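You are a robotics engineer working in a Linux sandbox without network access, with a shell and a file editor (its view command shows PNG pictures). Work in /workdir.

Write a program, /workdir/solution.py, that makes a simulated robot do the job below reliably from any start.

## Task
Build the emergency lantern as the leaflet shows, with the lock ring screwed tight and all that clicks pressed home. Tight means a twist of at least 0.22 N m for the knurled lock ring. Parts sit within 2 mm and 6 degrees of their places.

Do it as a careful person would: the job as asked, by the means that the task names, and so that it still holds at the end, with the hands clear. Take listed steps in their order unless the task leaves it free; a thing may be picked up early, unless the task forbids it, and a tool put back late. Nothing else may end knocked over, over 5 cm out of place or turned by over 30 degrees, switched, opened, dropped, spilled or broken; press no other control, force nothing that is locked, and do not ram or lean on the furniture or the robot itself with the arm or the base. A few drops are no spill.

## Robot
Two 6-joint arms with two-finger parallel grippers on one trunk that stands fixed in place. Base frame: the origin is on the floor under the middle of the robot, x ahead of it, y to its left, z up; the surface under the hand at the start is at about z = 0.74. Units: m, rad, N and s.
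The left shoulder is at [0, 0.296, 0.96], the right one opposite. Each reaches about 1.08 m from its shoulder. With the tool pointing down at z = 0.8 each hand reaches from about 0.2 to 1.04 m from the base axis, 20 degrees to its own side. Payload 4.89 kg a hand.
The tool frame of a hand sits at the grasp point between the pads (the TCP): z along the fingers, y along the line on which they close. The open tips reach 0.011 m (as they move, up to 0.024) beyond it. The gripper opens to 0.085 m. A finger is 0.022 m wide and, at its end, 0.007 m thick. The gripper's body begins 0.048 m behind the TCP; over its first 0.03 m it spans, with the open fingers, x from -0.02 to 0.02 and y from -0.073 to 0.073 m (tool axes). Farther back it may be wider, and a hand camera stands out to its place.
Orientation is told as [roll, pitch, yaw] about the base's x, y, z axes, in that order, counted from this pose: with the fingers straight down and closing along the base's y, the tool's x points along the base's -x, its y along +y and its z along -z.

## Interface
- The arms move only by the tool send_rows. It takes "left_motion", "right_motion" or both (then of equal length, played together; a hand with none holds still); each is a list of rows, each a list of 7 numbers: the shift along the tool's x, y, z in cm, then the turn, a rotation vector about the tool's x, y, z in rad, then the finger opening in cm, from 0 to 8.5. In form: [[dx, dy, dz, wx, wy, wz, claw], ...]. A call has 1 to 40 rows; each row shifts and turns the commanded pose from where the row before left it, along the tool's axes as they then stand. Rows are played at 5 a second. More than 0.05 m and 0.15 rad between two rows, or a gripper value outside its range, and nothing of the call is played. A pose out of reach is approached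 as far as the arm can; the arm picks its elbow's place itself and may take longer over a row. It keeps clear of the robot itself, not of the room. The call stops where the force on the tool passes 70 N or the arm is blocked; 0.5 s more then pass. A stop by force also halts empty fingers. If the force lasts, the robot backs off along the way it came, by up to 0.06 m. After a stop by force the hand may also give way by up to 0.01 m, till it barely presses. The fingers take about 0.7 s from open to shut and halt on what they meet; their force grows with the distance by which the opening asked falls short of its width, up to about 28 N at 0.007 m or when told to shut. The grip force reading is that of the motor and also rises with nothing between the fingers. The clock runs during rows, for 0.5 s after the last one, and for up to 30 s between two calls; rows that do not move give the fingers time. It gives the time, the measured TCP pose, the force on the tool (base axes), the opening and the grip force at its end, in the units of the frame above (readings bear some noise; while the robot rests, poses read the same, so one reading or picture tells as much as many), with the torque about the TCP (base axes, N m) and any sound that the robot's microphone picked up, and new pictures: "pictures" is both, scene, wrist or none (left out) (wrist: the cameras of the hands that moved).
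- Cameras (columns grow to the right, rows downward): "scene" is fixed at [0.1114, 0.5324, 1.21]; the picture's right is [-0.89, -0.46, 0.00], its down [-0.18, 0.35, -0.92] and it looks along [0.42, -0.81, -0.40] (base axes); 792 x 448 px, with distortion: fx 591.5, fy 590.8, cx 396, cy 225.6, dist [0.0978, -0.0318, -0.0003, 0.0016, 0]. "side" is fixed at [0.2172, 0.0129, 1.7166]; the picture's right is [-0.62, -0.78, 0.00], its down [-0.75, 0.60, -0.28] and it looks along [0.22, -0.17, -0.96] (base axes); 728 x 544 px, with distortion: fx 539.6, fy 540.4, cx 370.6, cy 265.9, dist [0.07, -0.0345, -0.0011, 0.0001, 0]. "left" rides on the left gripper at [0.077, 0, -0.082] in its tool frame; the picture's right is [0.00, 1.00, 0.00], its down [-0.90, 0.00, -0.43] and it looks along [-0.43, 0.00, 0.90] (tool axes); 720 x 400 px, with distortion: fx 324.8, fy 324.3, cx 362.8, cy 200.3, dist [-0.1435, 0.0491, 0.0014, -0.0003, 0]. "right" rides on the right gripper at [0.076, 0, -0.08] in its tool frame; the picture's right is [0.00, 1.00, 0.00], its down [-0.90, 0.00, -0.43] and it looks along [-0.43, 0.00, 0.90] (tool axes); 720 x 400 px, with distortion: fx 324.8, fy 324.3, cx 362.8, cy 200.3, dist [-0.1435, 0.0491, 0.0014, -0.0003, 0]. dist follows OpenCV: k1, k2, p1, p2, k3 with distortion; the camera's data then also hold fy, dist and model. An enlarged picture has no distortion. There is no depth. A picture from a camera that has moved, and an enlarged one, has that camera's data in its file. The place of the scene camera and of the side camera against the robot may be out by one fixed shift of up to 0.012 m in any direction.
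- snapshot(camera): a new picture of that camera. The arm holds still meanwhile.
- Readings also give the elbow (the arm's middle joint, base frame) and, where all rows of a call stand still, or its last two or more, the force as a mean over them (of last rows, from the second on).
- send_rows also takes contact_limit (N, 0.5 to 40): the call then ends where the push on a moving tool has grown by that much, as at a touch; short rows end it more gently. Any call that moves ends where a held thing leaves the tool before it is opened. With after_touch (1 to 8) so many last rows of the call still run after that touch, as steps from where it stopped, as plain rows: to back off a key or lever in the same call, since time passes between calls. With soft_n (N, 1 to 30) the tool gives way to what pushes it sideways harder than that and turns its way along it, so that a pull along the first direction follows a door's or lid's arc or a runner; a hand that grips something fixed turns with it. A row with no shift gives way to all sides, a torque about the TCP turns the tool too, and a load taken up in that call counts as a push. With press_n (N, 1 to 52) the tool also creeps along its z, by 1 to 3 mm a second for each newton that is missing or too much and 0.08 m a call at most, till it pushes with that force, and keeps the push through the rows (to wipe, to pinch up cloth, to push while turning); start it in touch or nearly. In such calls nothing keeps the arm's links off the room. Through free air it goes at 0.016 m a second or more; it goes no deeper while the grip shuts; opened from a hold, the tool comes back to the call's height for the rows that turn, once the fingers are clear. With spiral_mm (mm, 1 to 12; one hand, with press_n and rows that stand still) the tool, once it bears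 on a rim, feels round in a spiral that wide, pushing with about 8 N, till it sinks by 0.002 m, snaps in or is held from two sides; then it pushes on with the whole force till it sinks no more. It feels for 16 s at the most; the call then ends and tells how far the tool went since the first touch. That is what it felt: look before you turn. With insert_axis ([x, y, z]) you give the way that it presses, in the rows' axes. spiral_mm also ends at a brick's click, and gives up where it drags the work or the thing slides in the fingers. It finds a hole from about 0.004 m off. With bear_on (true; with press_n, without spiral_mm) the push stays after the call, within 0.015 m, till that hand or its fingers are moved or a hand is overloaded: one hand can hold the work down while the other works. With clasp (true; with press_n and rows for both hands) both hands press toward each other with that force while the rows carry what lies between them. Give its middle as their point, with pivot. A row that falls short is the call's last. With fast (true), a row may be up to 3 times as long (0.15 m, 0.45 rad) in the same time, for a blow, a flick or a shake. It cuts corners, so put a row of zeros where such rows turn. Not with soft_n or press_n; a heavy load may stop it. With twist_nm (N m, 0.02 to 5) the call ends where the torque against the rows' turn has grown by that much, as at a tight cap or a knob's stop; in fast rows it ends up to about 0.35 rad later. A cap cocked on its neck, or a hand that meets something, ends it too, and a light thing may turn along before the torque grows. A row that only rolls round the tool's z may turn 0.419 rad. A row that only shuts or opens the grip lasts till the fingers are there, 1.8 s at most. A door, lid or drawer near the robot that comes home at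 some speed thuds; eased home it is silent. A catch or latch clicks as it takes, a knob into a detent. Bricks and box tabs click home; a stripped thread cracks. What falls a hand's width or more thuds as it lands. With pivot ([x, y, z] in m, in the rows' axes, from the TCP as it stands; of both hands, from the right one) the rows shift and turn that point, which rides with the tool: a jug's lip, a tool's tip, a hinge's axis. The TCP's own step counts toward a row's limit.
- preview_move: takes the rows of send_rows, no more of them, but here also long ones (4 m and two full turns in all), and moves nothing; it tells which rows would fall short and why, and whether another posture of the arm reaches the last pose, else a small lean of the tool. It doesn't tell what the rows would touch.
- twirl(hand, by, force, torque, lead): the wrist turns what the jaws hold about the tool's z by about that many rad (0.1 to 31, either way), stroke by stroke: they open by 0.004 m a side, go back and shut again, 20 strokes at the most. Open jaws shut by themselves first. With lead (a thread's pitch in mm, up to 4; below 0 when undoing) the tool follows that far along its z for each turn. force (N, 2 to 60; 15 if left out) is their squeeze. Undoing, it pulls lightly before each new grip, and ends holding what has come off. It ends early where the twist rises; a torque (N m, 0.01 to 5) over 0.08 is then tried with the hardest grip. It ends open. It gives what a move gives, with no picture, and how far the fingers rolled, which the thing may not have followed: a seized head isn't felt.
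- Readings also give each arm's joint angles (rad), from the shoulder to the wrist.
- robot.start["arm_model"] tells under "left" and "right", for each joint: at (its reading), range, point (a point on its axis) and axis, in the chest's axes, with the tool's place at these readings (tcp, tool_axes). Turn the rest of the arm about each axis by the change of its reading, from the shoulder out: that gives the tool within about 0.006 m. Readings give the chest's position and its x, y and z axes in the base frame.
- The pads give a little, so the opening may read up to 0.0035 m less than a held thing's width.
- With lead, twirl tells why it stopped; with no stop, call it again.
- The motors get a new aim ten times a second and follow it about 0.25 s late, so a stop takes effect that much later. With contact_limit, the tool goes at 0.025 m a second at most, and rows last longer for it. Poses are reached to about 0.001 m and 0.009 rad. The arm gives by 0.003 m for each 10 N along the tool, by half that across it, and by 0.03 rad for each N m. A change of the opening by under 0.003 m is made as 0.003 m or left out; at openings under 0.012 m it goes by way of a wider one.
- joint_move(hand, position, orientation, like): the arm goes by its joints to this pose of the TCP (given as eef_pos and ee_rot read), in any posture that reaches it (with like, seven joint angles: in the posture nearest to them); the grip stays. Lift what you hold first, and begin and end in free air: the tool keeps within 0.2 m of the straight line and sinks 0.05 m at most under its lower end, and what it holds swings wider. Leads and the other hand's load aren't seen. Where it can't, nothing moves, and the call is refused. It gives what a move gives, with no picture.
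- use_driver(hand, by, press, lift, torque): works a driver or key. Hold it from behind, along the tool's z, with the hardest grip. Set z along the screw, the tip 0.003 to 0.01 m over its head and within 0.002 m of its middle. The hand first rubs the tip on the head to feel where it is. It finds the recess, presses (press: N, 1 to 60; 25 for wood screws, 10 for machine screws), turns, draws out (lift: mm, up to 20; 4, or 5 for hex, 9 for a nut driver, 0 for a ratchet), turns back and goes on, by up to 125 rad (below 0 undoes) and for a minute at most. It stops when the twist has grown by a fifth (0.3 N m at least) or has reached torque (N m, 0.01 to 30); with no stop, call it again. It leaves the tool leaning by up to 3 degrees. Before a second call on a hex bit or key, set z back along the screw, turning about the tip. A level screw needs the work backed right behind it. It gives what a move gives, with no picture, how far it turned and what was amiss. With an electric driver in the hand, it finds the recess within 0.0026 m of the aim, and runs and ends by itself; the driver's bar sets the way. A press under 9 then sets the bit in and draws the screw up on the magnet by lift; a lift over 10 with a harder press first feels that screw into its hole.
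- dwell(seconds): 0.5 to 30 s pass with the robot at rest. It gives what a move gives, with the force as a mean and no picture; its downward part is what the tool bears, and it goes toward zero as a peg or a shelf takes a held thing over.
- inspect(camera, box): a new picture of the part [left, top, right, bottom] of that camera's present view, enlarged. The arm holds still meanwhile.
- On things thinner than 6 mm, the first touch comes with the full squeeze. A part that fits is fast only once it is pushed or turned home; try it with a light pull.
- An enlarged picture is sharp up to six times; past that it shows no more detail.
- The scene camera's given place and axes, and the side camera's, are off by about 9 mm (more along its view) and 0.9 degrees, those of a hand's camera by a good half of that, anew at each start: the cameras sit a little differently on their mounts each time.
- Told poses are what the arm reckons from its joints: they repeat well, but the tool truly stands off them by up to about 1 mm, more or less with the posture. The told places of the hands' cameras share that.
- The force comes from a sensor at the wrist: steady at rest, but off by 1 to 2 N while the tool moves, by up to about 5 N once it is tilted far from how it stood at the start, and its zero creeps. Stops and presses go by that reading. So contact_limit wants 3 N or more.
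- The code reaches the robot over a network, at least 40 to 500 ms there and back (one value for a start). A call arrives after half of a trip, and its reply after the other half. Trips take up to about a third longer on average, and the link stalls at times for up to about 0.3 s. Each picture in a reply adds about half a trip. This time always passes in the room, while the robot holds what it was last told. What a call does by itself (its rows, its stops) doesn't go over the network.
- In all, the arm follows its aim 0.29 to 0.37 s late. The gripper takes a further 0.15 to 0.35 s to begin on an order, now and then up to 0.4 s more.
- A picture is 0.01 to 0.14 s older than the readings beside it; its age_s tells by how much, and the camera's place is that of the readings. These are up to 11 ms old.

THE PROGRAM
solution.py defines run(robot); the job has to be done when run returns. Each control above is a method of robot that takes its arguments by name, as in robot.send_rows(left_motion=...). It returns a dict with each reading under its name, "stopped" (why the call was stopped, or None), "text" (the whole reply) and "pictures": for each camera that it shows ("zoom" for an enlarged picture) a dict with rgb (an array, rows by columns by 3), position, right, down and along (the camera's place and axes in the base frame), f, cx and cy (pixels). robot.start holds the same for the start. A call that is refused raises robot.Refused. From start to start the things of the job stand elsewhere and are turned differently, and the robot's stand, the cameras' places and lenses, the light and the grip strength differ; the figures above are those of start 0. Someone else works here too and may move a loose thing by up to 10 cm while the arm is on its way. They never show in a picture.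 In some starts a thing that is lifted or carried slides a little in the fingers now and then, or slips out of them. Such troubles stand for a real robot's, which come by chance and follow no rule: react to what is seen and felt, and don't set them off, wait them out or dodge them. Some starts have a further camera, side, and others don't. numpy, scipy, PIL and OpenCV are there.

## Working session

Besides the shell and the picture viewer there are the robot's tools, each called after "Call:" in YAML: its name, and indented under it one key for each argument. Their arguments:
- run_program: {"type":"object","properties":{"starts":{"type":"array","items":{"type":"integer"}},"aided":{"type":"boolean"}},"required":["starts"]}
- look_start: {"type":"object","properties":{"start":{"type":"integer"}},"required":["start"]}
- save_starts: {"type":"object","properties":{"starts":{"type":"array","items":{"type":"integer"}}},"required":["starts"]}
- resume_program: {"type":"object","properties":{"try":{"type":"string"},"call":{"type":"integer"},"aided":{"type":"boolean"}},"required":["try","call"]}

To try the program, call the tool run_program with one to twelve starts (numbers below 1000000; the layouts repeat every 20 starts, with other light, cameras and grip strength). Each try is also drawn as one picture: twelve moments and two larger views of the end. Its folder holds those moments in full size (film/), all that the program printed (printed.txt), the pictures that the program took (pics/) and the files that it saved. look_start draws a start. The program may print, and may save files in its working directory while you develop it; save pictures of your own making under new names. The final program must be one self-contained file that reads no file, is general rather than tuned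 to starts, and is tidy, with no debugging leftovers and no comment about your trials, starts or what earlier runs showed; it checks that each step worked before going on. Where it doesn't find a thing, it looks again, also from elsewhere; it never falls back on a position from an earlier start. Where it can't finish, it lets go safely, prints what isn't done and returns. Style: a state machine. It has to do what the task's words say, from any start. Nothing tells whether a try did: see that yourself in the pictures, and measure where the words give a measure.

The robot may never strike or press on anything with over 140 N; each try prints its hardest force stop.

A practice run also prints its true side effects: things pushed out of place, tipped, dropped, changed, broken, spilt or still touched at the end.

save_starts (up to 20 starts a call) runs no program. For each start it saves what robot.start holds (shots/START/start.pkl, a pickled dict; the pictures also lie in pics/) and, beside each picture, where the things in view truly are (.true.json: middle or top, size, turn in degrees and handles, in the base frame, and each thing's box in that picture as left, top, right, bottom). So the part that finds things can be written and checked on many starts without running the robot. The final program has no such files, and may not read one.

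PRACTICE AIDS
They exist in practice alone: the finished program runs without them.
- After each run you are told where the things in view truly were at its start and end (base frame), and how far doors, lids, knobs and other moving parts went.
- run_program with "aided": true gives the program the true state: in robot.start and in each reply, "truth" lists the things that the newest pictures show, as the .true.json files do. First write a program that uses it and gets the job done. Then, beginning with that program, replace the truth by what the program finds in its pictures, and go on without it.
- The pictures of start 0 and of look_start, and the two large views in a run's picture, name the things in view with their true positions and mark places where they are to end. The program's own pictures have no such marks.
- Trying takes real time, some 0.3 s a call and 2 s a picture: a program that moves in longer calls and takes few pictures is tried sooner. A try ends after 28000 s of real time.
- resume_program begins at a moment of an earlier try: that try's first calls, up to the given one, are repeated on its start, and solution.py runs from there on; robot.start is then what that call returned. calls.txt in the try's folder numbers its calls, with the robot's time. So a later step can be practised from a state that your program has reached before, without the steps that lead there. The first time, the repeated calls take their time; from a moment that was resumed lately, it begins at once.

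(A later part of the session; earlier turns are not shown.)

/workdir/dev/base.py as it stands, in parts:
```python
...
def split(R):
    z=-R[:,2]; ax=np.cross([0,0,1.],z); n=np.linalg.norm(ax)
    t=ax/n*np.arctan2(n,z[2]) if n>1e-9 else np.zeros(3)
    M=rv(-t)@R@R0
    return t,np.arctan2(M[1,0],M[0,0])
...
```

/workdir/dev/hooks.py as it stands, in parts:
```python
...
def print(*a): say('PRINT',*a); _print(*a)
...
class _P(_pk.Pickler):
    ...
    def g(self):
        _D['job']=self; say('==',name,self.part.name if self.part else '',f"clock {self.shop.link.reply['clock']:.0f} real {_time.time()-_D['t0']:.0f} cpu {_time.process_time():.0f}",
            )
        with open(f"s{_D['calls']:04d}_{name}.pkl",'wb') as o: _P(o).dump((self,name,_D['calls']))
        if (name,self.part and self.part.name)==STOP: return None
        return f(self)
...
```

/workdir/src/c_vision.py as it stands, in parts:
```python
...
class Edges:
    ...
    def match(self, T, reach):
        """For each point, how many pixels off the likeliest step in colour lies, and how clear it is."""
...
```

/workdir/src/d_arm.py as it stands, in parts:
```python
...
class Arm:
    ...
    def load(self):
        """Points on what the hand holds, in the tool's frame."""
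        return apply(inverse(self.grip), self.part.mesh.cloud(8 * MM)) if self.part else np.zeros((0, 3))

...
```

```bash
cd /workdir; dev/summ.py runs/023_start{0,2,4,5,7,9}
```

```text
##### runs/023_start0 [689] == finish  clock 1656 real 2401 cpu 113
32 chassis: L0.71 L:fit L0.65
58 battery: L0.65 L:fit(t11/0) 5N:0.4 10N:0.4 S0.82
89 card: L0.91 L:fit(t15/15) 5N:0.6 10N:0.6 S0.84
119 relay: L0.77 L:fit(t60/30) 5N:10.8 10N:5.6 4N:5.5 24N:5.3 24N:5.3 24N:5.3 30N:5.2 38N:4.3
    ! 155 fasten: the relay does not click home
  relay+ 4N:4.1 24N:4.0 24N:3.9 24N:3.8 SNAP 30N:1.2 38N:1.1 S0.59 free0.59[0.0, -0.4, 1.3, -0.1, 0.0, 0.9]
171 shell: L0.77 L:fit 5N:2.7 10N:2.6 4N:2.1 SNAP 24N:0.7 24N:-4.9 24N:-5.4
    ! 205 stopped in row 4 (left hand): the held thing left the tool; the commanded pose is now the measured one
  shell+
    ! 205 fasten: stopped in row 4 (left hand): the held thing left the tool; the commanded pose is now the measured one
  shell+ 4N:1.1 24N:1.4 S0.79
217 rocker: L0.85 R:fit 5N:-0.1 10N:-0.1 S0.74
249 jack: L0.79 R:fit 5N:1.0 10N:1.0 S0.60
279 deck: L0.80 R:fit 5N:2.0 10N:1.9 4N:2.8 SNAP 24N:0.3 24N:1.3 S0.67
316 diode: L0.68 R:fit 5N:1.6 10N:1.6 S0.52 free0.68[-0.9, 0.2, 1.2, 0.0, 0.0, 0.8]
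347 reflector:
    ! 349 left hand out of reach, approached as far as the arm can: row 20 (row 20: the arm would meet the other arm; short by 0.042 m and 0.035 rad)
  reflector+ L0.69 R:fit 5N:5.2 10N:1.9 S0.70 free0.70[0.2, 0.2, 1.2, 0.1, 0.0, 1.1]
381 dome: L0.03 ERR[-55.0, 77.0, 1.0]
    ! 388 locate: the dome is not where it was
  dome+ FIND L0.76 R:fit 5N:1.0 10N:1.0 S0.64
429 ring: L0.62 R:fit(t22/30) SLID0.5>0.76[-0.2, 0.0, -1.2, -0.6, 0.7, 0.2] 5N:8.7 10N:5.7 M0.11
    ! 515 stopped in row 3 (right hand): the torque grew by the amount asked; the commanded pose is now the measured one
  ring+ M0.45 S0.62
527 fuse: L0.85 R:regrip(t15/15) L0.87 R:fit(t60/30) 5N:9.3 10N:6.4 4N:5.7 SNAP 24N:0.7 24N:0.7 refit-deck[0.2, 1.3, 1.1] S0.82
588 knob: L0.81 R:regrip(t15/15) L0.86 R:fit refit-deck[-1.3, -1.3, -0.8] 5N:2.3 10N:2.2 4N:1.4 SNAP 24N:0.3 24N:0.3 S0.81
651 handle: L0.63 R:fit 5N:1.8 10N:1.6 4N:2.5 SNAP 24N:1.4 24N:1.4 S0.58
    ! 690 The lantern is built.
  handle+
##### runs/023_start2 [662] == finish  clock 1449 real 2095 cpu 113
32 chassis: L0.66 R:fit L0.70
60 battery: L0.68 R:fit SLID0.44>0.59[-0.9, 0.0, -0.1, -0.1, 1.8, -0.2] 5N:0.8 10N:0.7 S0.85
91 card: L0.89 L:fit SLID0.44>0.59[-0.2, 0.1, 0.5, -0.6, -0.4, -0.5] SLID0.45>0.65[-0.9, 0.6, 7.1, 0.1, 6.0, -0.7] 5N:9.1 10N:9.0
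    ! 119 stopped in row 2 (left hand): it sank and bears again, or is held from two sides; the commanded pose is now the measured one
  card+ SPIRAL 10N:-3.5 S0.83
128 relay: L0.77 R:fit(t30/60) 5N:8.2 10N:6.1 4N:5.9 SNAP 24N:1.3 24N:1.3 S0.59 free0.59[-0.1, 0.2, 1.6, -0.7, 0.3, 0.0]
166 shell: L0.80 R:fit 5N:2.9 10N:2.9 4N:2.3 SNAP 24N:1.6 24N:1.6 o0.50 S0.77 free0.76[-0.9, -0.3, 1.1, -0.3, 0.1, 0.4]
204 rocker: L0.82 L:fit 5N:29.0 10N:1.7 S0.68 free0.68[-0.6, -0.1, 1.7, 0.0, -0.3, -0.4]
239 jack: L0.74 R:fit SLID0.51>0.63[0.0, -0.1, -0.4, 0.1, -0.1, 0.3] 5N:1.8 10N:1.8 S0.59 free0.59[0.3, 0.2, 1.6, -0.1, -0.2, 0.2]
273 deck: L0.74 R:fit 5N:2.3 10N:2.3 4N:3.1 SNAP 24N:1.7 24N:1.1 24N:1.9 S0.65 free0.65[0.0, 0.3, 1.4, -0.4, 0.0, 0.0]
311 diode: L0.65 R:fit 5N:1.8 10N:1.8 S0.45 free0.63[-0.7, -0.2, 1.7, 0.0, -0.2, -0.3]
342 reflector: L0.60 R:fit(t16/0) 5N:1.8 10N:1.8 S0.67 free0.67[-0.2, 0.5, 1.6, -0.1, -0.2, 0.9]
373 dome: L0.71 R:fit(t15/15) 5N:1.5 10N:1.5 S0.76 free0.76[-0.6, 0.0, 1.2, 0.1, -0.2, -2.8]
403 ring: L0.63 R:fit 5N:6.1 10N:6.1 M0.13
    ! 491 stopped in row 3 (right hand): the torque grew by the amount asked; the commanded pose is now the measured one
  ring+ M0.46 S0.61 free0.62[-0.9, 0.1, 1.4, 0.2, 0.2, -1.5]
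506 fuse: L0.82 R:regrip(t23/30) L0.80 R:fit(t60/30) SLID0.77>0.88[0.1, -0.1, 0.5, -0.2, -1.3, 0.1] 5N:10.0 10N:5.9 4N:5.6 SNAP 24N:1.3 24N:1.3 S0.81 free0.81[0.1, -0.1, 1.1, 0.1, -1.2, -1.0]
569 knob: L0.03 ERR[-15.0, -74.0, 1.0]
    ! 576 locate: the knob is not where it was
  knob+ FIND L0.85 R:fit 5N:8.5 10N:7.9 4N:2.0
    ! 613 heard: snap, pop
  knob+ 24N:0.8 SNAP 24N:0.8 o0.50 S0.77 free0.77[0.0, 0.5, 1.2, -0.2, 0.3, 2.8]
621 handle: L0.56 R:fit 5N:1.6 10N:1.5 4N:2.7 SNAP 24N:1.8 24N:1.8 S0.60
    ! 663 The lantern is built.
  handle+
##### runs/023_start4 [455] == finish relay clock 1033 real 1392 cpu 290
32 chassis: L0.69 R:fit L0.68
59 battery: L0.62 R:fit SLID0.43>0.60[-0.9, -0.1, 0.4, -1.4, 1.6, -0.1] 5N:0.1 10N:0.2 S0.74
94 card: L0.88 L:fit(t15/15) 5N:0.0 10N:0.1 S0.87
125 relay: L0.64 R:regrip(t5/15) L0.72 R:fit(t45/45) o0.43 SLID0.34>0.49[5.4, -0.6, -6.5, 0.2, 1.2, -0.1] 5N:14.6 10N:14.1 SPIRAL 10N:12.6
    ! 172 insert: the relay does not go into its seat
  relay+ 5N:14.8 10N:14.8 SPIRAL 10N:12.7
    ! 184 insert: the relay does not go into its seat
  relay+ refit-chassis[-0.8, -1.4, -1.0] 5N:12.0 10N:11.8 SNAP
    ! 194 stopped in row 2 (right hand): it sank and bears again, or is held from two sides; the commanded pose is now the measured one
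  relay+ SPIRAL 10N:10.5
    ! 195 insert: the relay does not go into its seat
  relay+
    ! 198 heard: pop
  relay+ FIND
    ! 239 find: the relay is nowhere to be seen
  relay+ FIND
    ! 275 find: the relay is nowhere to be seen
  relay+ FIND
    ! 311 find: the relay is nowhere to be seen
  relay+ FIND
    ! 347 find: the relay is nowhere to be seen
  relay+ FIND
    ! 383 find: the relay is nowhere to be seen
  relay+ FIND
    ! 419 find: the relay is nowhere to be seen
  relay+ FIND
    ! 455 find: the relay is nowhere to be seen
  relay+
    ! 456 Not fitted: relay, shell, rocker, jack, deck, diode, reflector, dome, ring, fuse, knob, handle
  relay+
##### runs/023_start5 [648] == finish  clock 1590 real 2251 cpu 107
32 chassis: L0.65 L:fit L0.65
58 battery: L0.82 L:fit 5N:0.4 10N:0.3 S0.84
89 card: L0.89 L:fit(t15/15) 5N:0.5 10N:0.5 S0.39
121 relay: L0.73 L:fit(t56/45) 5N:11.0 10N:6.3 4N:6.5 24N:4.9 24N:4.9 24N:4.9 30N:4.7 SNAP 38N:1.2 S0.60 free0.60[0.1, -0.3, 1.3, 0.0, -0.3, 0.4]
163 shell: L0.82 R:fit 5N:2.8 10N:2.8 4N:2.2 SNAP 24N:1.0 24N:1.2 S0.80 free0.80[-0.7, -0.1, 1.2, -0.2, 0.1, -0.1]
203 rocker: L0.88 L:fit 5N:1.3 10N:1.3 S0.65 free0.65[-1.2, -0.1, 1.3, -0.1, 0.1, -0.3]
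236 jack: L0.69 R:fit 5N:1.1 10N:1.1 S0.69 free0.69[0.3, -0.6, 1.4, -0.1, -0.1, -0.1]
267 deck: L0.77 R:fit refit-shell[1.3, -0.5, 0.1] 5N:2.4 10N:2.4 4N:3.1 SNAP 24N:1.8 24N:1.8 S0.70
304 diode: L0.63 R:fit(t20/0) 5N:2.1 10N:2.0 S0.50 free0.70[-1.0, 0.0, 1.6, 0.0, 0.0, -2.1]
339 reflector: L0.68 L:fit 5N:1.6 10N:1.6 S0.72 free0.72[-0.2, -0.3, 1.7, 0.0, -0.1, 4.4]
372 dome: L0.64 R:fit(t15/30) 5N:2.1 10N:2.1 S0.78 free0.78[-0.4, 0.2, 1.2, 0.0, -0.2, 0.3]
405 ring: L0.64 R:fit 5N:5.7 10N:5.7 M0.06
    ! 488 stopped in row 20 (right hand): the torque grew by the amount asked; the commanded pose is now the measured one
  ring+ M-0.09
    ! 495 stopped in row 3 (right hand): the torque grew by the amount asked; the commanded pose is now the measured one
  ring+ M0.53 S0.58 free0.57[-0.6, 0.1, 1.3, 0.2, 0.1, -1.6]
507 fuse: L0.78 R:regrip(t25/30) L0.85 R:fit(t60/30) 5N:9.4 10N:6.2 4N:5.8 SNAP 24N:0.9 24N:0.9 S0.81
568 knob: L0.82 R:fit 5N:2.5 10N:2.5 4N:2.0
    ! 599 heard: snap, pop
  knob+ 24N:0.6 SNAP 24N:0.6 S0.78
607 handle: L0.63 R:fit 5N:1.6 10N:1.5 4N:2.8 SNAP 24N:1.5 24N:1.5 S0.66
    ! 649 The lantern is built.
  handle+
##### runs/023_start7 [766] == finish  clock 1649 real 2408 cpu 132
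32 chassis: L0.70 R:fit L0.74
59 battery: L0.85 L:fit SLID0.46>0.65[-1.3, 0.1, 0.4, -0.4, 2.5, 0.1] 5N:0.7 10N:0.8 S0.84
90 card: L0.90 L:fit(t15/15) 5N:0.3 10N:0.2 S0.76
121 relay: L0.70 R:fit(t30/60) o0.28
    ! 138 insert: the chassis is not where it was
  relay+ FIND_LANTERN o0.12
    ! 149 insert: the chassis is not where it was
  relay+ FIND_LANTERN o0.11
    ! 160 insert: the chassis is not where it was
  relay+ FIND_LANTERN FIND L0.74 R:fit(t30/60) o0.09
    ! 199 insert: the chassis is not where it was
  relay+ FIND_LANTERN o0.10
    ! 210 insert: the chassis is not where it was
  relay+ FIND_LANTERN o0.09
    ! 221 insert: the chassis is not where it was
  relay+ FIND_LANTERN FIND L0.77 R:fit(t45/45) 5N:6.8 10N:4.7 4N:5.4 SNAP 24N:0.3 24N:0.3 S0.70
281 shell: L0.82 L:fit 5N:2.1 10N:2.0 4N:2.1 SNAP 24N:1.5 24N:1.3 S0.83
318 rocker: L0.84 L:fit 5N:28.7 10N:1.2 S0.77
351 jack: L0.74 L:fit SLID0.51>0.64[-0.1, 0.1, -0.3, 0.9, -0.2, 0.0] 5N:1.4 10N:1.4 S0.54 free0.53[1.4, 0.0, 1.7, -0.1, 0.1, 0.2]
382 deck: L0.71 R:fit 5N:1.5 10N:1.3 4N:2.1 SNAP 24N:1.2 24N:1.0 S0.64
422 diode: L0.62 R:fit(t14/0) 5N:0.9 10N:0.8 S0.59
452 reflector: L0.66 R:fit 5N:1.0 10N:1.0 S0.68
485 dome: L0.73 R:fit 5N:0.5 10N:0.4 S0.78
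515 ring: L0.63 R:fit(t20/30) 5N:5.5 10N:5.4 M0.11
    ! 612 stopped in row 3 (right hand): the torque grew by the amount asked; the commanded pose is now the measured one
  ring+ M0.24 refit-deck[1.5, -0.3, -0.8] S0.58
630 fuse: L0.86 R:regrip(t15/15) L0.62 R:fit(t45/45) 5N:8.1 10N:5.7 4N:5.0 SNAP 24N:0.2 24N:0.2 S0.84
687 knob: L0.77 R:fit 5N:1.5 10N:1.5 4N:1.2 SNAP 24N:-0.3 24N:-0.4 S0.78
725 handle: L0.59 R:fit refit-handle[0.1, -1.7, 0.0] 5N:5.7 10N:-0.3 4N:1.8 SNAP 24N:0.6 24N:0.6 S0.60
    ! 767 The lantern is built.
  handle+
##### runs/023_start9 [733] == finish  clock 1566 real 2340 cpu 113
32 chassis: L0.69 R:fit L0.75
61 battery: L0.81 R:fit SLID0.43>0.54[-1.5, 0.0, 0.6, 0.1, 1.7, 0.3] 5N:1.5 10N:1.4 S0.87
93 card: L0.88 L:fit(t15/15) 5N:0.2 10N:0.2 S0.37
126 relay: L0.71 L:fit(t55/45) 5N:7.2 10N:6.7 4N:7.0 24N:4.4 24N:4.0 SNAP 24N:2.7 30N:1.0 38N:1.0 S0.62 free0.62[0.1, -0.4, 1.4, -0.2, -0.1, 0.5]
168 shell: L0.82 L:fit 5N:2.8 10N:2.8 4N:2.0 SNAP 24N:1.0 24N:-4.2
    ! 200 stopped in row 2 (left hand): the held thing left the tool; the commanded pose is now the measured one
  shell+ 24N:-1.6 S0.83
207 rocker: L0.86 L:fit 5N:28.9 10N:0.8 S0.80 free0.80[-0.3, -0.4, 1.1, 0.1, -0.1, 0.4]
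239 jack: L0.77 L:fit 5N:1.4 10N:1.4 S0.57 free0.57[-0.2, 0.3, 1.2, -0.1, 0.1, -0.1]
274 deck: L0.80 ERR[0.0, 0.0, 4.0] R:fit 5N:3.2 10N:3.1 4N:3.2 SNAP 24N:1.3 24N:2.3 24N:2.2 S0.62 free0.74[-0.2, 0.3, 1.9, -0.3, 0.0, 0.3]
312 diode: L0.63 R:fit(t14/0) 5N:2.6 10N:2.6 SPIRAL 10N:2.5
    ! 338 insert: the diode does not go into its seat
  diode+ refit-deck[0.7, -0.7, -1.8] 5N:2.5 10N:2.4 SPIRAL 10N:2.5
    ! 349 insert: the diode does not go into its seat
  diode+ refit-deck[-0.2, 0.3, -3.6] 5N:2.3 10N:2.3 SPIRAL 10N:2.4
    ! 362 insert: the diode does not go into its seat
  diode+ FIND L0.65 L:fit(t14/0) refit-deck[-2.5, -1.4, -1.7] 5N:1.5 10N:1.5 S0.67 free0.67[0.1, 0.3, 1.5, 0.0, 0.0, 0.6]
410 reflector: L0.68 R:fit(t15/15) 5N:2.4 10N:2.3 SPIRAL 10N:2.3
    ! 436 insert: the reflector does not go into its seat
  reflector+ 5N:6.0 10N:2.0 S0.59 free0.72[0.1, 0.9, 2.2, 0.1, 0.0, -0.7]
453 dome: L0.74 R:fit 5N:2.2 10N:2.2 S0.64 free0.79[0.7, 0.0, 1.8, -0.1, -0.4, -0.2]
484 ring: L0.70 R:fit(t15/15) 5N:6.5 10N:6.5 M0.09
    ! 573 stopped in row 3 (right hand): the torque grew by the amount asked; the commanded pose is now the measured one
  ring+ M0.52 S0.46 free0.55[0.0, -0.2, 2.0, -0.4, 0.4, 1.7]
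588 fuse: L0.79 R:regrip L0.77 L:fit(t60/30) SLID0.7>0.82[0.3, 0.0, 1.1, -0.1, -3.3, -0.2] 5N:10.0 10N:5.7 4N:5.4 SNAP 24N:0.6 24N:0.6 S0.83
652 knob: L0.86 R:fit 5N:3.0 10N:2.9 4N:2.4 SNAP 24N:1.0 24N:1.0 o0.52 S0.79 free0.80[0.0, 0.3, 1.8, -0.3, 0.1, -2.9]
695 handle: L0.69 R:fit 5N:2.0 10N:2.0 4N:3.1 SNAP 24N:2.0 24N:2.0 S0.62 free0.63[0.3, 0.0, 1.1, 0.0, -0.2, 0.4]
    ! 734 The lantern is built.
  handle+
```

```bash
cd /workdir; for s in 0 2 4 5 7 9; do echo "## $s"; grep -E "plan|locate chassis [0-9]|down off" runs/023_start$s/log.txt | head -4 | cut -c1-150;  grep -E "free " runs/023_start$s/log.txt | awk '{printf "%s:%s ", $3, $8}'; echo; done; python3 - <<'E'
import pickle,glob,numpy as np
for s in (0,2,4,5,7,9):
    r=[]
    for f in sorted(glob.glob(f'/workdir/runs/023_start{s}/v*_locate_chassis.pkl')):
        d=pickle.load(open(f,'rb')); r.append(round(d['T'][2,3]*1000-740,2))
    print(s,r,[round(b[2,3]*1000-740,2) for b in d['boards']])
E
```

```text
## 0
[38] locate chassis 0.71  terr [0 0 1] tilt 0/0 yaw -88/-88.0
[38] plan left fit cost 0.7 w 25 gap 7/7 tilt 0/0 grip [-26.1  11.   37.4]
[50] down off [-0.3 0.4 0.7] [0.2 -0.1 0.1] F [0 0 -2] w 25.1 TOUCH
[58] locate chassis 0.65  terr [0 0 1] tilt 0/0 yaw 0/0.0
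battery:0.1 card:0.5 relay:1.3 shell:0.8 rocker:0.8 jack:0.8 deck:0.7 diode:1.2 reflector:1.2 dome:0.8 ring:0.8 fuse:1.0 knob:0.5 handle:0 
## 2
[39] locate chassis 0.66  terr [0 0 1] tilt 0/0 yaw -35/-35.0
[39] plan right fit cost 0.7 w 25 gap 7/7 tilt 0/0 grip [-26.1  11.   37.4]
[52] down off [0 0.3 0.4] [-0.2 -0.3 0.1] F [0 0 -2] w 25.1 TOUCH
[60] locate chassis 0.70  terr [0 0 1] tilt 0/0 yaw 0/0.0
battery:0.4 card:0.8 relay:1.6 shell:1.1 rocker:1.7 jack:1.6 deck:1.4 diode:1.7 reflector:1.6 dome:1.2 ring:1.4 fuse:1.1 knob:1.2 handle:0.8 
## 4
[39] locate chassis 0.69  terr [-1 0 1] tilt 0/0 yaw 13/13.0
[39] plan right fit cost 0.7 w 25 gap 7/7 tilt 0/0 grip [-26.1  11.   37.4]
[51] down off [-0.4 -0.4 -0.3] [-0.1 0 -0.1] F [0 0 -3] w 25.4 TOUCH
[59] locate chassis 0.68  terr [-1 0 1] tilt 0/0 yaw 0/0.0
battery:-0.2 card:0.3 
## 5
[38] locate chassis 0.65  terr [0 0 1] tilt 0/0 yaw -45/-45.0
[38] plan left fit cost 0.7 w 25 gap 7/7 tilt 0/0 grip [-26.1  11.   37.4]
[50] down off [-0.2 -0.2 1.1] [-0.1 0 0.1] F [0 2 -3] w 25.2 TOUCH
[58] locate chassis 0.65  terr [0 0 1] tilt 0/0 yaw 0/0.0
battery:0.2 card:0.3 relay:1.3 shell:1.2 rocker:1.3 jack:1.4 deck:1.0 diode:1.6 reflector:1.7 dome:1.2 ring:1.3 fuse:0.8 knob:0.8 handle:0.4 
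## 7
[39] locate chassis 0.70  terr [0 0 0] tilt 0/0 yaw -160/-160.0
[39] plan right fit cost 0.8 w 25 gap 7/7 tilt 0/0 grip [-26.1  11.   37.4]
[51] down off [-0.2 0.4 0] [0 -0.1 0.2] F [-1 -1 -1] w 25.7 TOUCH
[59] locate chassis 0.74  terr [0 0 0] tilt 0/0 yaw 0/0.0
battery:-0.3 card:-0.2 relay:0.6 shell:0.1 rocker:0.9 jack:1.7 deck:0.2 diode:0.6 reflector:0.7 dome:0.5 ring:0.4 fuse:0.1 knob:-0.2 handle:-0.5 
## 9
[39] locate chassis 0.69  terr [0 0 1] tilt 0/0 yaw -11/-11.0
[39] plan right fit cost 0.7 w 25 gap 7/7 tilt 0/0 grip [-26.1  11.   37.4]
[53] down off [-0.4 0.3 0.5] [0 0.1 -0.2] F [0 0 -3] w 25.3 TOUCH
[61] locate chassis 0.75  terr [0 0 2] tilt 0/0 yaw -0/0.0
battery:0.6 card:0.5 relay:1.4 shell:0.8 rocker:1.1 jack:1.2 deck:1.9 diode:1.5 reflector:2.2 dome:1.8 ring:2.0 fuse:0.8 knob:1.8 handle:1.1 
0 [np.float64(0.51), np.float64(0.44)] [np.float64(0.06), np.float64(0.03)]
2 [np.float64(0.42), np.float64(0.56)] [np.float64(0.29), np.float64(0.17)]
4 [np.float64(0.06), np.float64(0.06)] [np.float64(0.67), np.float64(0.58)]
5 [np.float64(0.48), np.float64(0.02)] [np.float64(-0.21), np.float64(-0.0)]
7 [np.float64(-0.87), np.float64(-0.69)] [np.float64(-0.68), np.float64(-0.16)]
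9 [np.float64(0.87), np.float64(1.24)] [np.float64(1.39), np.float64(0.83)]
```

```bash
cd /workdir; sed -n '/== fasten shell/,/== verify shell/p' runs/023_start0/log.txt | cut -c1-170 | head -20;  sed -n '/== fasten shell/,/== verify shell/p' runs/023_start9/log.txt | cut -c1-170 | head -12; sed -n '/== fasten relay/,/== verify relay/p' runs/023_start0/log.txt | cut -c1-170 | head -24; sed -n '/== fasten ring/,/== verify ring/p' runs/023_start7/log.txt | cut -c1-170 | tail -12; cat dev/show.py | head -40
```

```text
[198] == fasten shell clock 480 real 624 cpu 46
[201] push off [0 0 2.1] [0 -0.1 -0.1] F [0 0 1] w 47.9 TOUCH 4
[202]    >> heard: snap
[202] push off [0 0 0.7] [0.2 0.1 -0.2] F [0 0 -1] w 54.5 TOUCH 24
[203] push off [0 0 -4.9] [0.1 0 0] F [-2 2 13] w 47.9  24
[204] push off [0 0 -5.4] [0.3 0 0] F [-4 3 30] w 49.5  24
[205]    >> stopped in row 4 (left hand): the held thing left the tool; the commanded pose is now the measured one
[205] PRINT fasten: stopped in row 4 (left hand): the held thing left the tool; the commanded pose is now the measured one
[205] == recover shell clock 501 real 654 cpu 47
[206] == fasten shell clock 503 real 657 cpu 47
[209] push off [0 0 1.1] [0 -0.1 0] F [0 0 1] w 48.5 TOUCH 4
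[210] push off [0 0 1.4] [0 0 0] F [0 -2 -1] w 44.9 TOUCH 24
[211] == verify shell clock 513 real 670 cpu 47
[193] == fasten shell clock 397 real 450 cpu 45
[197] push off [0 0 2.0] [0 0.2 0.1] F [-1 0 1] w 48.0 TOUCH 4
[198]    >> heard: snap
[198] push off [0 0 1.0] [0 0 0] F [0 0 3] w 44.0 TOUCH 24
[199] push off [0 0 -4.2] [0 0 0] F [-1 -7 19] w 50.9  24
[200]    >> stopped in row 2 (left hand): the held thing left the tool; the commanded pose is now the measured one
[200] push off [0 0 -1.6] [-0.2 0 -0.1] F [-2 1 5] w 46.1 stopped in row 2 (left hand): the held thing left the tool; the commanded pose is now the measured one 24
[201] == verify shell clock 413 real 473 cpu 45
[144] == fasten relay clock 340 real 427 cpu 41
[149] push off [0 0 5.5] [0 -0.1 0] F [0 0 0] w 0.0 TOUCH 4
[150] push off [0 0 5.3] [0 0 -0.1] F [0 0 1] w 0.0 TOUCH 24
[151] push off [0 0 5.3] [0 0 0] F [0 1 1] w 0.0 TOUCH 24
[152] push off [0 0 5.3] [0 0 0] F [0 0 1] w 0.0 TOUCH 24
[153] push off [0 0 5.2] [0 0 0] F [0 1 1] w 0.0 TOUCH 30
[154] push off [0 0 4.3] [0.1 0.1 0] F [-1 1 1] w 0.0 TOUCH 38
[155] PRINT fasten: the relay does not click home
[155] == recover relay clock 369 real 471 cpu 42
[156] == fasten relay clock 370 real 472 cpu 42
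[159] push off [0 0 4.1] [0 -0.1 0] F [0 0 0] w 0.0 TOUCH 4
[160] push off [0 0 4.0] [0 0 0] F [0 1 1] w 0.0 TOUCH 24
[161] push off [0 0 3.9] [0 0 0] F [0 1 1] w 0.0 TOUCH 24
[162] push off [0 0 3.8] [0 0 0] F [0 1 1] w 0.0 TOUCH 24
[163]    >> heard: snap
[163] push off [0 0 1.2] [-0.3 0 -0.1] F [0 1 1] w 0.0 TOUCH 30
[164] push off [0 0 1.1] [0.2 0.1 0] F [0 0 2] w 0.0 TOUCH 38
[165] == verify relay clock 394 real 510 cpu 42
[612]    >> stopped in row 3 (right hand): the torque grew by the amount asked; the commanded pose is now the measured one
[612] stroke off [0.5 -0.6 0.3] [0.3 0.1 -3.1] F [-1 0 0] w 58.1 stopped in row 3 (right hand): the torque grew by the amount asked; the commanded pose is now the measure
[613] stroke off [0.6 -0.5 -0.3] [0.2 -0.2 -4.4] F [-5 -1 14] w 58.1  0.2
[614] stroke off [0.6 -0.4 -0.4] [0.2 -0.3 -6.6] F [-5 -2 13] w 58.1  0.26
[615] stroke off [0.7 -0.4 -0.4] [0.2 -0.2 -8.9] F [-5 -2 15] w 58.1  0.31
[616] stroke off [0.6 -0.2 -0.7] [-0.1 -0.1 -10.9] F [-5 -1 13] w 58.1  0.37
[617] stroke off [0.8 0.1 -1.3] [0.2 -0.2 -13.4] F [-6 -2 15] w 58.1  0.36
[618] stroke off [1.2 0 -2.0] [0.3 -0.3 -15.8] F [-2 -1 15] w 58.1  0.24
[619] stroke off [1.5 0 -2.8] [0.2 -0.5 -18.0] F [-1 1 12] w 58.1  0.32
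[620] stroke off [1.4 0.1 -3.5] [0.4 -0.5 -20.3] F [-2 0 13] w 57.8  0.29
[621] stroke off [1.5 0.2 -4.5] [0.4 -0.4 -22.9] F [-2 0 12] w 57.1  0.24
[624] == verify ring clock 1347 real 1979 cpu 113
"""show.py out.png files... : overlays of logged fits (red = fitted), cropped round the part"""
exec(open('/workdir/dev/lib.py').read())
def load(f):
    d=pickle.load(open(f,'rb')); V=[]
    for e in d['views']:
        c=Camera(); c.mount,c.grey=e['mount'],e['grey']; V.append(View(cv2.imdecode(e['jpg'],1),e['f'],e['c'],e['tool'],e['width'],c,[(PARTS[n].mesh,T) for n,T in e.get('held',[])]))
    b=Bench(); b.poses=d['poses']; b.boards=d['boards']
    return d,V,b
if __name__=='__main__':
    ims=[];names=[]; opt=dict(a.split('=') for a in sys.argv[2:] if '=' in a)
    for f in [a for a in sys.argv[2:] if '=' not in a]:
        d,V,b=load(f)
        for v in V[:int(opt.get('n',9))]:
            im=draw(v,[] if 'raw' in opt else [(PARTS[d['name']].mesh,d[opt.get('T','T')])],[*v.hand,*([] if '_grip_' in f else b.things(d['name']))],gamma=float(opt.get('g',.7)))
            c=int(opt.get('crop',110)); ims.append(im[:,c:720-c]); names.append(os.path.basename(f)[:-4])
    montage(ims,sys.argv[1],int(opt.get('cols',3)),float(opt.get('sc',.8)),names)
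```

```bash
cd /workdir; sed -n '/== locate relay/,/== find relay/p' runs/023_start4/log.txt | cut -c1-170 | head -50; ls runs/023_start4/v01[3-7]*; python3 dev/show.py /tmp/a.png runs/023_start4/v01[45]*_locate_relay.pkl runs/023_start4/v015*_refit_relay.pkl runs/023_start4/v01[56]*_grip_relay.pkl runs/023_start4/v016*_refit_chassis.pkl cols=4 sc=.7
```

```text
[125] == locate relay clock 272 real 272 cpu 36
[132] locate relay 0.64  terr [-1 1 0] tilt 110/110 yaw 177/-4.0
[132] == pick relay clock 292 real 289 cpu 38
[132] plan right regrip cost 5.8 w 28 gap 7/7 tilt 5/15 grip [  0.  -16.4   8.6]
[134] refit relay 0.76 moved [0 0.6 0 0 0 -0.7] terr [-1 2 0] tilt 110/110 yaw 176/-4.0
[134] outline 0.83
[136] reach off [0.6 0.1 0.3] [0 0.1 0.1] F [0 -1 0] w 41.7 
[137] closed off [0.6 0 0.4] [0 0.1 0.1] F [0 -1 0] w 28.1 
[140] grip relay 0.69 moved [0 0 0 0.1 0 -0.1] terr [0 1 1] tilt 110/109 yaw 176/-4.0
[140] slid relay 0.73 moved [2.2 0 -2.2 0.2 -0.9 -0.6] terr [0 -1 3] tilt 111/109 yaw 177/-4.0
[140] == set_down relay clock 312 real 308 cpu 41
[142] grip relay 0.70 moved [0.2 0 0 0.1 -0.3 -0.1] terr [1 1 1] tilt 90/90 yaw 90/-90.0
[142] slid relay 0.73 moved [1.3 0 -1.2 0.5 0.6 -0.1] terr [0 1 2] tilt 89/90 yaw 90/-90.0
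[146] down off [-0.2 0.6 0.6] [0 -0.3 0] F [0 0 0] w 28.1 TOUCH
[148] == locate relay clock 329 real 330 cpu 42
[154] locate relay 0.72  terr [-1 1 0] tilt 90/90 yaw 90/-90.0
[154] == pick relay clock 347 real 351 cpu 44
[154] plan right fit cost 2.5 w 28 gap 7/4 tilt 45/45 grip [  0.  -18.8  31.8]
[156] refit relay 0.83 moved [-0.4 0.2 0 0 0 -0.1] terr [-1 1 0] tilt 90/90 yaw 90/-90.0
[156] outline 0.95
[158] reach off [0.5 0.3 0.1] [0 0.2 0] F [0 0 -1] w 41.7 
[159] closed off [0.5 0.4 0.3] [0 0 0] F [0 0 -1] w 28.1 
[162] grip relay 0.50 moved [-0.1 -0.1 0 0 -0.3 0] terr [-1 1 1] tilt 91/90 yaw 90/-90.0
[162] slid relay 0.53 moved [-1.6 0 2.2 0.2 -0.3 -0.1] terr [1 1 0] tilt 91/90 yaw 90/-90.0
[162] == insert relay clock 366 real 373 cpu 44
[164] refit chassis 0.18 moved [-0.6 -0.7 0 0 0 -0.5] terr [-1 -1 0] tilt 0/0 yaw -1/0.0
[164] outline 0.43
[165] grip relay 0.34 moved [0 0 0 0 0.3 0] terr [-1 2 0] tilt 0/1 yaw 180/0.0
[165] slid relay 0.49 moved [5.4 -0.6 -6.5 0.2 1.2 -0.1] terr [0 2 9] tilt 1/1 yaw 180/0.0
[168] grip relay 0.32 moved [-0.2 0 0 0 -0.2 -0.1] terr [0 2 9] tilt 0/0 yaw 179/-1.0
[168] slid relay 0.34 moved [0 -0.6 -0.3 -0.4 -0.6 -0.4] terr [0 2 9] tilt 1/0 yaw 179/-1.0
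[168] aim off [0.1 -0.1 21.0] [0.3 -0.2 0] F [-1 1 0] w 28.1 
[169] push off [0 0 14.6] [0 -0.2 -0.1] F [0 2 1] w 28.1 TOUCH 5
[170] push off [0 0 14.1] [-0.3 -0.1 0.2] F [-1 1 0] w 28.1 TOUCH 10
[171] spiral off [0.6 1.0 14.1] [-0.4 -0.1 -1.2] F [-1 -2 9] w 28.1 
[172] push off [0 0 12.6] [0 0 0] F [-1 1 2] w 28.1 TOUCH 10
[172] PRINT insert: the relay does not go into its seat
[172] == recover relay clock 401 real 438 cpu 45
[173] == insert relay clock 403 real 442 cpu 45
[175] refit chassis 0.06 moved [-0.7 -0.8 0 0 0 -0.8] terr [-1 -20 -72] tilt 0/2 yaw -1/-1.0
[175] outline 0.60
[176] grip relay 0.26 moved [0 0 0 0 -0.2 0] terr [0 2 8] tilt 0/0 yaw 179/-1.0
[176] slid relay 0.33 moved [-3.7 0 4.2 -0.1 -0.7 0.3] terr [0 1 3] tilt 0/0 yaw 179/-1.0
[180] grip relay 0.25 moved [0 0 0 0 -0.1 0] terr [0 2 9] tilt 0/0 yaw 178/-2.0
[180] slid relay 0.34 moved [-3.9 0 4.5 -0.1 -0.4 0.2] terr [0 2 3] tilt 1/0 yaw 178/-2.0
[180] aim off [-0.2 0.4 20.6] [0.2 -0.1 -0.1] F [-1 1 -4] w 28.1 
[181] push off [0 0 14.8] [0 0.2 0] F [-0 1 -1] w 28.1 TOUCH 5
[182] push off [0 0 14.8] [-0.3 0.1 0] F [-1 1 -2] w 28.1 TOUCH 10
[183] spiral off [-1.5 0.7 15.0] [-0.8 0 2.1] F [2 -3 6] w 28.1 
[184] push off [0 0 12.7] [0 0 0] F [0 1 -3] w 28.1 TOUCH 10
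runs/023_start4/v0132_locate_relay.pkl
runs/023_start4/v0134_refit_relay.pkl
runs/023_start4/v0140_grip_relay.pkl
runs/023_start4/v0142_grip_relay.pkl
runs/023_start4/v0154_locate_relay.pkl
runs/023_start4/v0156_refit_relay.pkl
runs/023_start4/v0162_grip_relay.pkl
runs/023_start4/v0164_refit_chassis.pkl
runs/023_start4/v0165_grip_relay.pkl
runs/023_start4/v0168_grip_relay.pkl
runs/023_start4/v0175_refit_chassis.pkl
runs/023_start4/v0176_grip_relay.pkl
```

View /tmp/a.png

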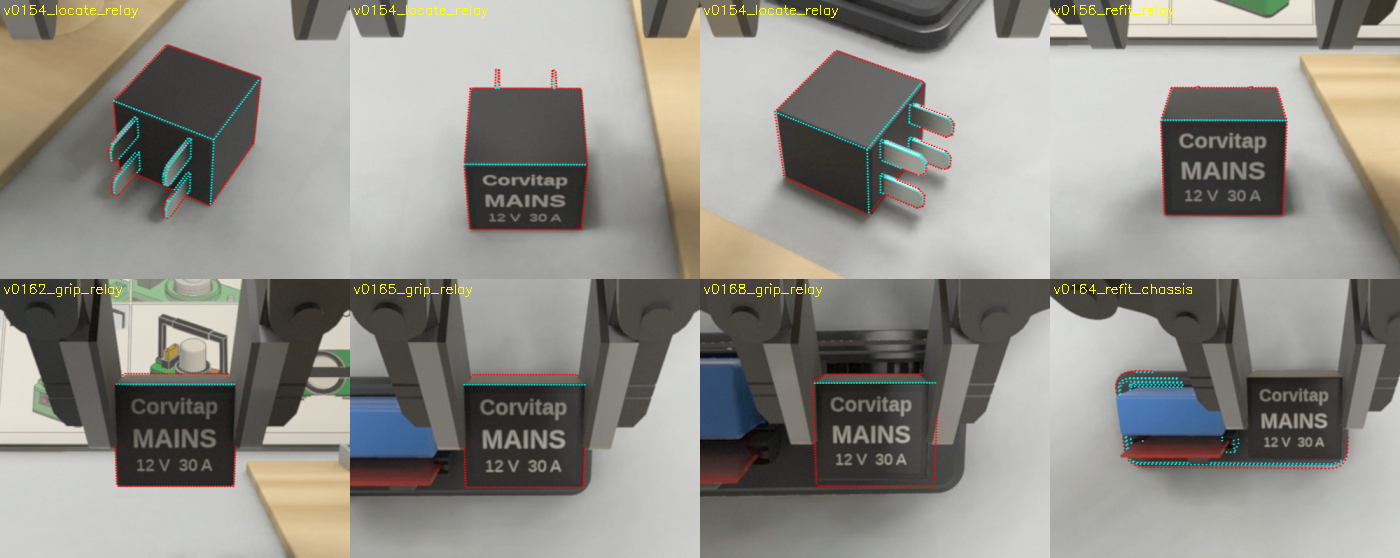

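```bash
cd /workdir; python3 - <<'E'
import re
for s in (0,2,4,5,7,9):
    L=open(f'runs/023_start{s}/log.txt').read().split('\n'); cur=None; line=''
    print('##',s)
    for l in L:
        m=re.match(r'\[(\d+)\] (grip|slid|refit) (\w+) (\S+) moved \[(.*?)\] terr \[(.*?)\] tilt (\d+)/(\d+)',l)
        if not m: continue
        c,k,n,sc,mv,te,t1,t2=m.groups()
        if k=='refit':
            if n!=cur and n not in('chassis','shell','deck') or ' pick' in line: pass
            continue
        if k=='grip': g=(sc,te,t1,t2); continue
        te1=[int(v) for v in g[1].split()]
        if max(map(abs,te1))>2 or abs(int(g[2])-int(g[3]))>2 or float(sc)>float(g[0])+.1: print(c,n,'firm',g,'slid',sc,mv,'|',te,t1)
E
sed -n '/== pick card/,/== fasten card/p' runs/023_start2/log.txt | cut -c1-170 | head -30
```

```text
## 0
444 ring firm ('0.50', '0 0 0', '8', '9') slid 0.76 -0.2 0 -1.2 -0.6 0.7 0.2 | 0 0 1 9
## 2
74 battery firm ('0.44', '-1 0 0', '0', '0') slid 0.59 -0.9 0 -0.1 -0.1 1.8 -0.2 | -1 0 0 2
112 card firm ('0.44', '1 0 1', '0', '0') slid 0.59 -0.2 0.1 0.5 -0.6 -0.4 -0.5 | 1 0 0 1
114 card firm ('0.45', '0 0 0', '0', '1') slid 0.65 -0.9 0.6 7.1 0.1 6.0 -0.7 | -2 1 -5 6
116 card firm ('0.65', '-1 0 -6', '0', '6') slid 0.55 0.3 -0.1 -1.6 -0.1 6.5 -0.1 | -5 0 -3 6
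259 jack firm ('0.51', '0 0 1', '0', '0') slid 0.63 0 -0.1 -0.4 0.1 -0.1 0.3 | 0 0 1 0
287 deck firm ('0.66', '1 0 3', '0', '0') slid 0.67 -0.2 -0.2 0 0.2 -0.2 0 | 1 0 3 0
290 deck firm ('0.61', '1 1 3', '0', '0') slid 0.61 0 0 -0.3 -0.1 0.4 0 | 1 1 3 1
293 deck firm ('0.60', '0 1 3', '0', '0') slid 0.62 0.3 0 -0.2 -0.2 -0.3 0 | 0 0 3 0
546 fuse firm ('0.77', '0 0 1', '0', '0') slid 0.88 0.1 -0.1 0.5 -0.2 -1.3 0.1 | 0 0 1 1
## 4
74 battery firm ('0.43', '-1 1 -1', '1', '0') slid 0.60 -0.9 -0.1 0.4 -1.4 1.6 -0.1 | -1 1 -1 1
165 relay firm ('0.34', '-1 2 0', '0', '1') slid 0.49 5.4 -0.6 -6.5 0.2 1.2 -0.1 | 0 2 9 1
168 relay firm ('0.32', '0 2 9', '0', '0') slid 0.34 0 -0.6 -0.3 -0.4 -0.6 -0.4 | 0 2 9 1
176 relay firm ('0.26', '0 2 8', '0', '0') slid 0.33 -3.7 0 4.2 -0.1 -0.7 0.3 | 0 1 3 0
180 relay firm ('0.25', '0 2 9', '0', '0') slid 0.34 -3.9 0 4.5 -0.1 -0.4 0.2 | 0 2 3 1
188 relay firm ('0.25', '0 2 8', '0', '0') slid 0.33 -3.6 0 4.2 -0.2 -0.4 0.2 | 0 2 3 0
191 relay firm ('0.26', '0 2 9', '0', '0') slid 0.33 -3.5 0 4.1 -0.2 -0.3 0.2 | 0 2 4 1
## 5
282 deck firm ('0.66', '0 0 3', '0', '0') slid 0.68 0.2 -0.2 -0.2 -0.1 -0.2 0 | 0 0 3 0
285 deck firm ('0.61', '1 0 3', '0', '0') slid 0.59 0.2 0 -0.5 -0.2 0 -0.1 | 1 0 4 0
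## 7
77 battery firm ('0.46', '0 0 1', '0', '0') slid 0.65 -1.3 0.1 0.4 -0.4 2.5 0.1 | 0 0 0 2
366 jack firm ('0.51', '0 0 1', '0', '1') slid 0.64 -0.1 0.1 -0.3 0.9 -0.2 0 | 0 0 1 1
400 deck firm ('0.56', '0 0 3', '0', '0') slid 0.58 -0.2 -0.1 -0.3 -0.3 0.3 0 | 0 1 3 0
742 handle firm ('0.42', '0 -2 -3', '1', '0') slid 0.43 0 0 1.0 0.5 1.8 0 | 0 -1 -4 1
745 handle firm ('0.40', '2 0 -3', '0', '0') slid 0.44 -0.1 0.1 1.7 0.1 1.5 0 | 1 0 -5 1
750 handle firm ('0.40', '2 0 -3', '0', '0') slid 0.41 -0.3 0.1 1.9 -0.3 1.4 -0.1 | 1 0 -5 1
## 9
75 battery firm ('0.43', '0 0 2', '0', '0') slid 0.54 -1.5 0 0.6 0.1 1.7 0.3 | -1 1 1 2
289 deck firm ('0.71', '0 -1 4', '0', '0') slid 0.72 -0.2 0 0.1 -0.1 -0.1 0.2 | 0 -1 4 0
292 deck firm ('0.67', '0 0 4', '0', '0') slid 0.68 -0.1 0.1 -0.2 -0.1 0.1 0.1 | 0 0 4 0
295 deck firm ('0.69', '0 1 4', '0', '0') slid 0.70 0.1 0 -0.3 -0.2 0.1 0 | 0 1 4 0
634 fuse firm ('0.70', '-1 0 0', '0', '0') slid 0.82 0.3 0 1.1 -0.1 -3.3 -0.2 | 0 0 0 3
636 fuse firm ('0.79', '1 0 0', '0', '3') slid 0.79 0 0 0.1 -0.1 -0.2 0 | 1 0 0 0
[98] == pick card clock 214 real 233 cpu 37
[98] plan left fit cost 2.0 w 2 gap 4/2 tilt 1/0 grip [13.7  0.  61. ]
[100] refit card 0.85 moved [-0.4 -0.1 0 0 0 0.1] terr [0 0 1] tilt 1/2 yaw -90/-90.0
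[100] outline 0.88
[102] reach off [0 -0.4 -0.3] [-0.1 0.1 0.2] F [1 -0 0] w 10.6 
[103] closed off [0.1 -0.4 -0.3] [-0.1 0.1 0.2] F [1 0 0] w 1.7 
[106] grip card 0.53 moved [-0.1 -0.1 0 -0.2 -0.1 0.1] terr [0 0 1] tilt 1/2 yaw -90/-90.0
[106] slid card 0.52 moved [-0.7 -0.2 5.8 -0.2 7.6 0.1] terr [0 3 -3] tilt 8/2 yaw -90/-90.0
[106] == insert card clock 230 real 248 cpu 37
[108] refit chassis 0.57 moved [-0.9 0.2 0 0 0 0.1] terr [0 0 1] tilt 0/0 yaw 0/0.0
[108] outline 0.91
[109] grip card 0.46 moved [0 -0.1 0 0 0 -0.1] terr [0 0 1] tilt 0/0 yaw -0/0.0
[109] slid card 0.46 moved [0.1 -0.1 -0.5 -0.6 -0.1 -0.4] terr [0 0 2] tilt 1/0 yaw 0/0.0
[112] grip card 0.44 moved [0 0 0 -0.1 0 -0.1] terr [1 0 1] tilt 0/0 yaw -0/0.0
[112] slid card 0.59 moved [-0.2 0.1 0.5 -0.6 -0.4 -0.5] terr [1 0 0] tilt 1/0 yaw 0/0.0
[114] grip card 0.45 moved [0 0.2 0 0.1 0 -0.1] terr [0 0 0] tilt 0/1 yaw 0/0.0
[114] slid card 0.65 moved [-0.9 0.6 7.1 0.1 6.0 -0.7] terr [-2 1 -5] tilt 6/1 yaw 1/0.0
[116] grip card 0.65 moved [0 -0.1 0 -0.1 0 0] terr [-1 0 -6] tilt 0/6 yaw 0/-1.0
[116] slid card 0.55 moved [0.3 -0.1 -1.6 -0.1 6.5 -0.1] terr [-5 0 -3] tilt 6/6 yaw 0/-1.0
[116] aim off [-0.3 -0.1 22.4] [-0.1 -0.1 0.2] F [1 0 0] w 1.7 
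[117] push off [0 0 9.1] [-0.1 0 0.1] F [0 0 1] w 1.7 TOUCH 5
[118] push off [0 0 9.0] [-0.1 0.1 0] F [-1 -1 1] w 1.7 TOUCH 10
[119]    >> stopped in row 2 (left hand): it sank and bears again, or is held from two sides; the commanded pose is now the measured one
[119] spiral off [-1.0 -0.4 -3.0] [0.5 0.2 1.3] F [2 0 1] w 1.7 stopped in row 2 (left hand): it sank and bears again, or is held from two sides; the commanded pose is no
[120] push off [0 0 -3.5] [0 0 0] F [1 0 6] w 1.7  10
[122] == fasten card clock 261 real 282 cpu 39
```

```bash
cd /workdir; grep -E "handle" runs/023_start7/log.txt | cut -c1-150 | tail -14; python3 dev/show.py /tmp/a.png runs/023_start7/v01[345]*_refit_chassis.pkl runs/023_start7/v074*_grip_handle.pkl runs/023_start7/v073*_handle.pkl cols=4 sc=.7 n=3
```

```text
[732] locate handle 0.59  terr [0 0 -2] tilt 0/0 yaw -90/-90.0
[732] == pick handle clock 1585 real 2299 cpu 129
[734] refit handle 0.59 moved [0.1 -1.7 0 0 0 0] terr [0 -2 -2] tilt 0/0 yaw -90/-90.0
[742] grip handle 0.42 moved [0 0 0 0 0 0] terr [0 -2 -3] tilt 1/0 yaw -90/-90.0
[742] slid handle 0.43 moved [0 0 1.0 0.5 1.8 0] terr [0 -1 -4] tilt 1/0 yaw -90/-90.0
[742] == insert handle clock 1606 real 2322 cpu 129
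[745] grip handle 0.40 moved [0.1 0 0 0 0 0] terr [2 0 -3] tilt 0/0 yaw 0/0.0
[745] slid handle 0.44 moved [-0.1 0.1 1.7 0.1 1.5 0] terr [1 0 -5] tilt 1/0 yaw 0/0.0
[750] grip handle 0.40 moved [0 0 0 0 0 0] terr [2 0 -3] tilt 0/0 yaw 0/0.0
[750] slid handle 0.41 moved [-0.3 0.1 1.9 -0.3 1.4 -0.1] terr [1 0 -5] tilt 1/0 yaw 0/0.0
[754] == fasten handle clock 1628 real 2367 cpu 131
[760] == verify handle clock 1640 real 2395 cpu 131
[766] seated handle 0.60 moved [-0.3 0.1 -0.5 -0.3 0.1 0.4] terr [0 -1 -2] tilt 0/0 yaw 0/0.0
[766] free handle 0.61 moved [-0.4 0.1 -0.5 -0.3 0.2 0.4] terr [0 -1 -2] tilt 0/0 yaw 0/0.0
```

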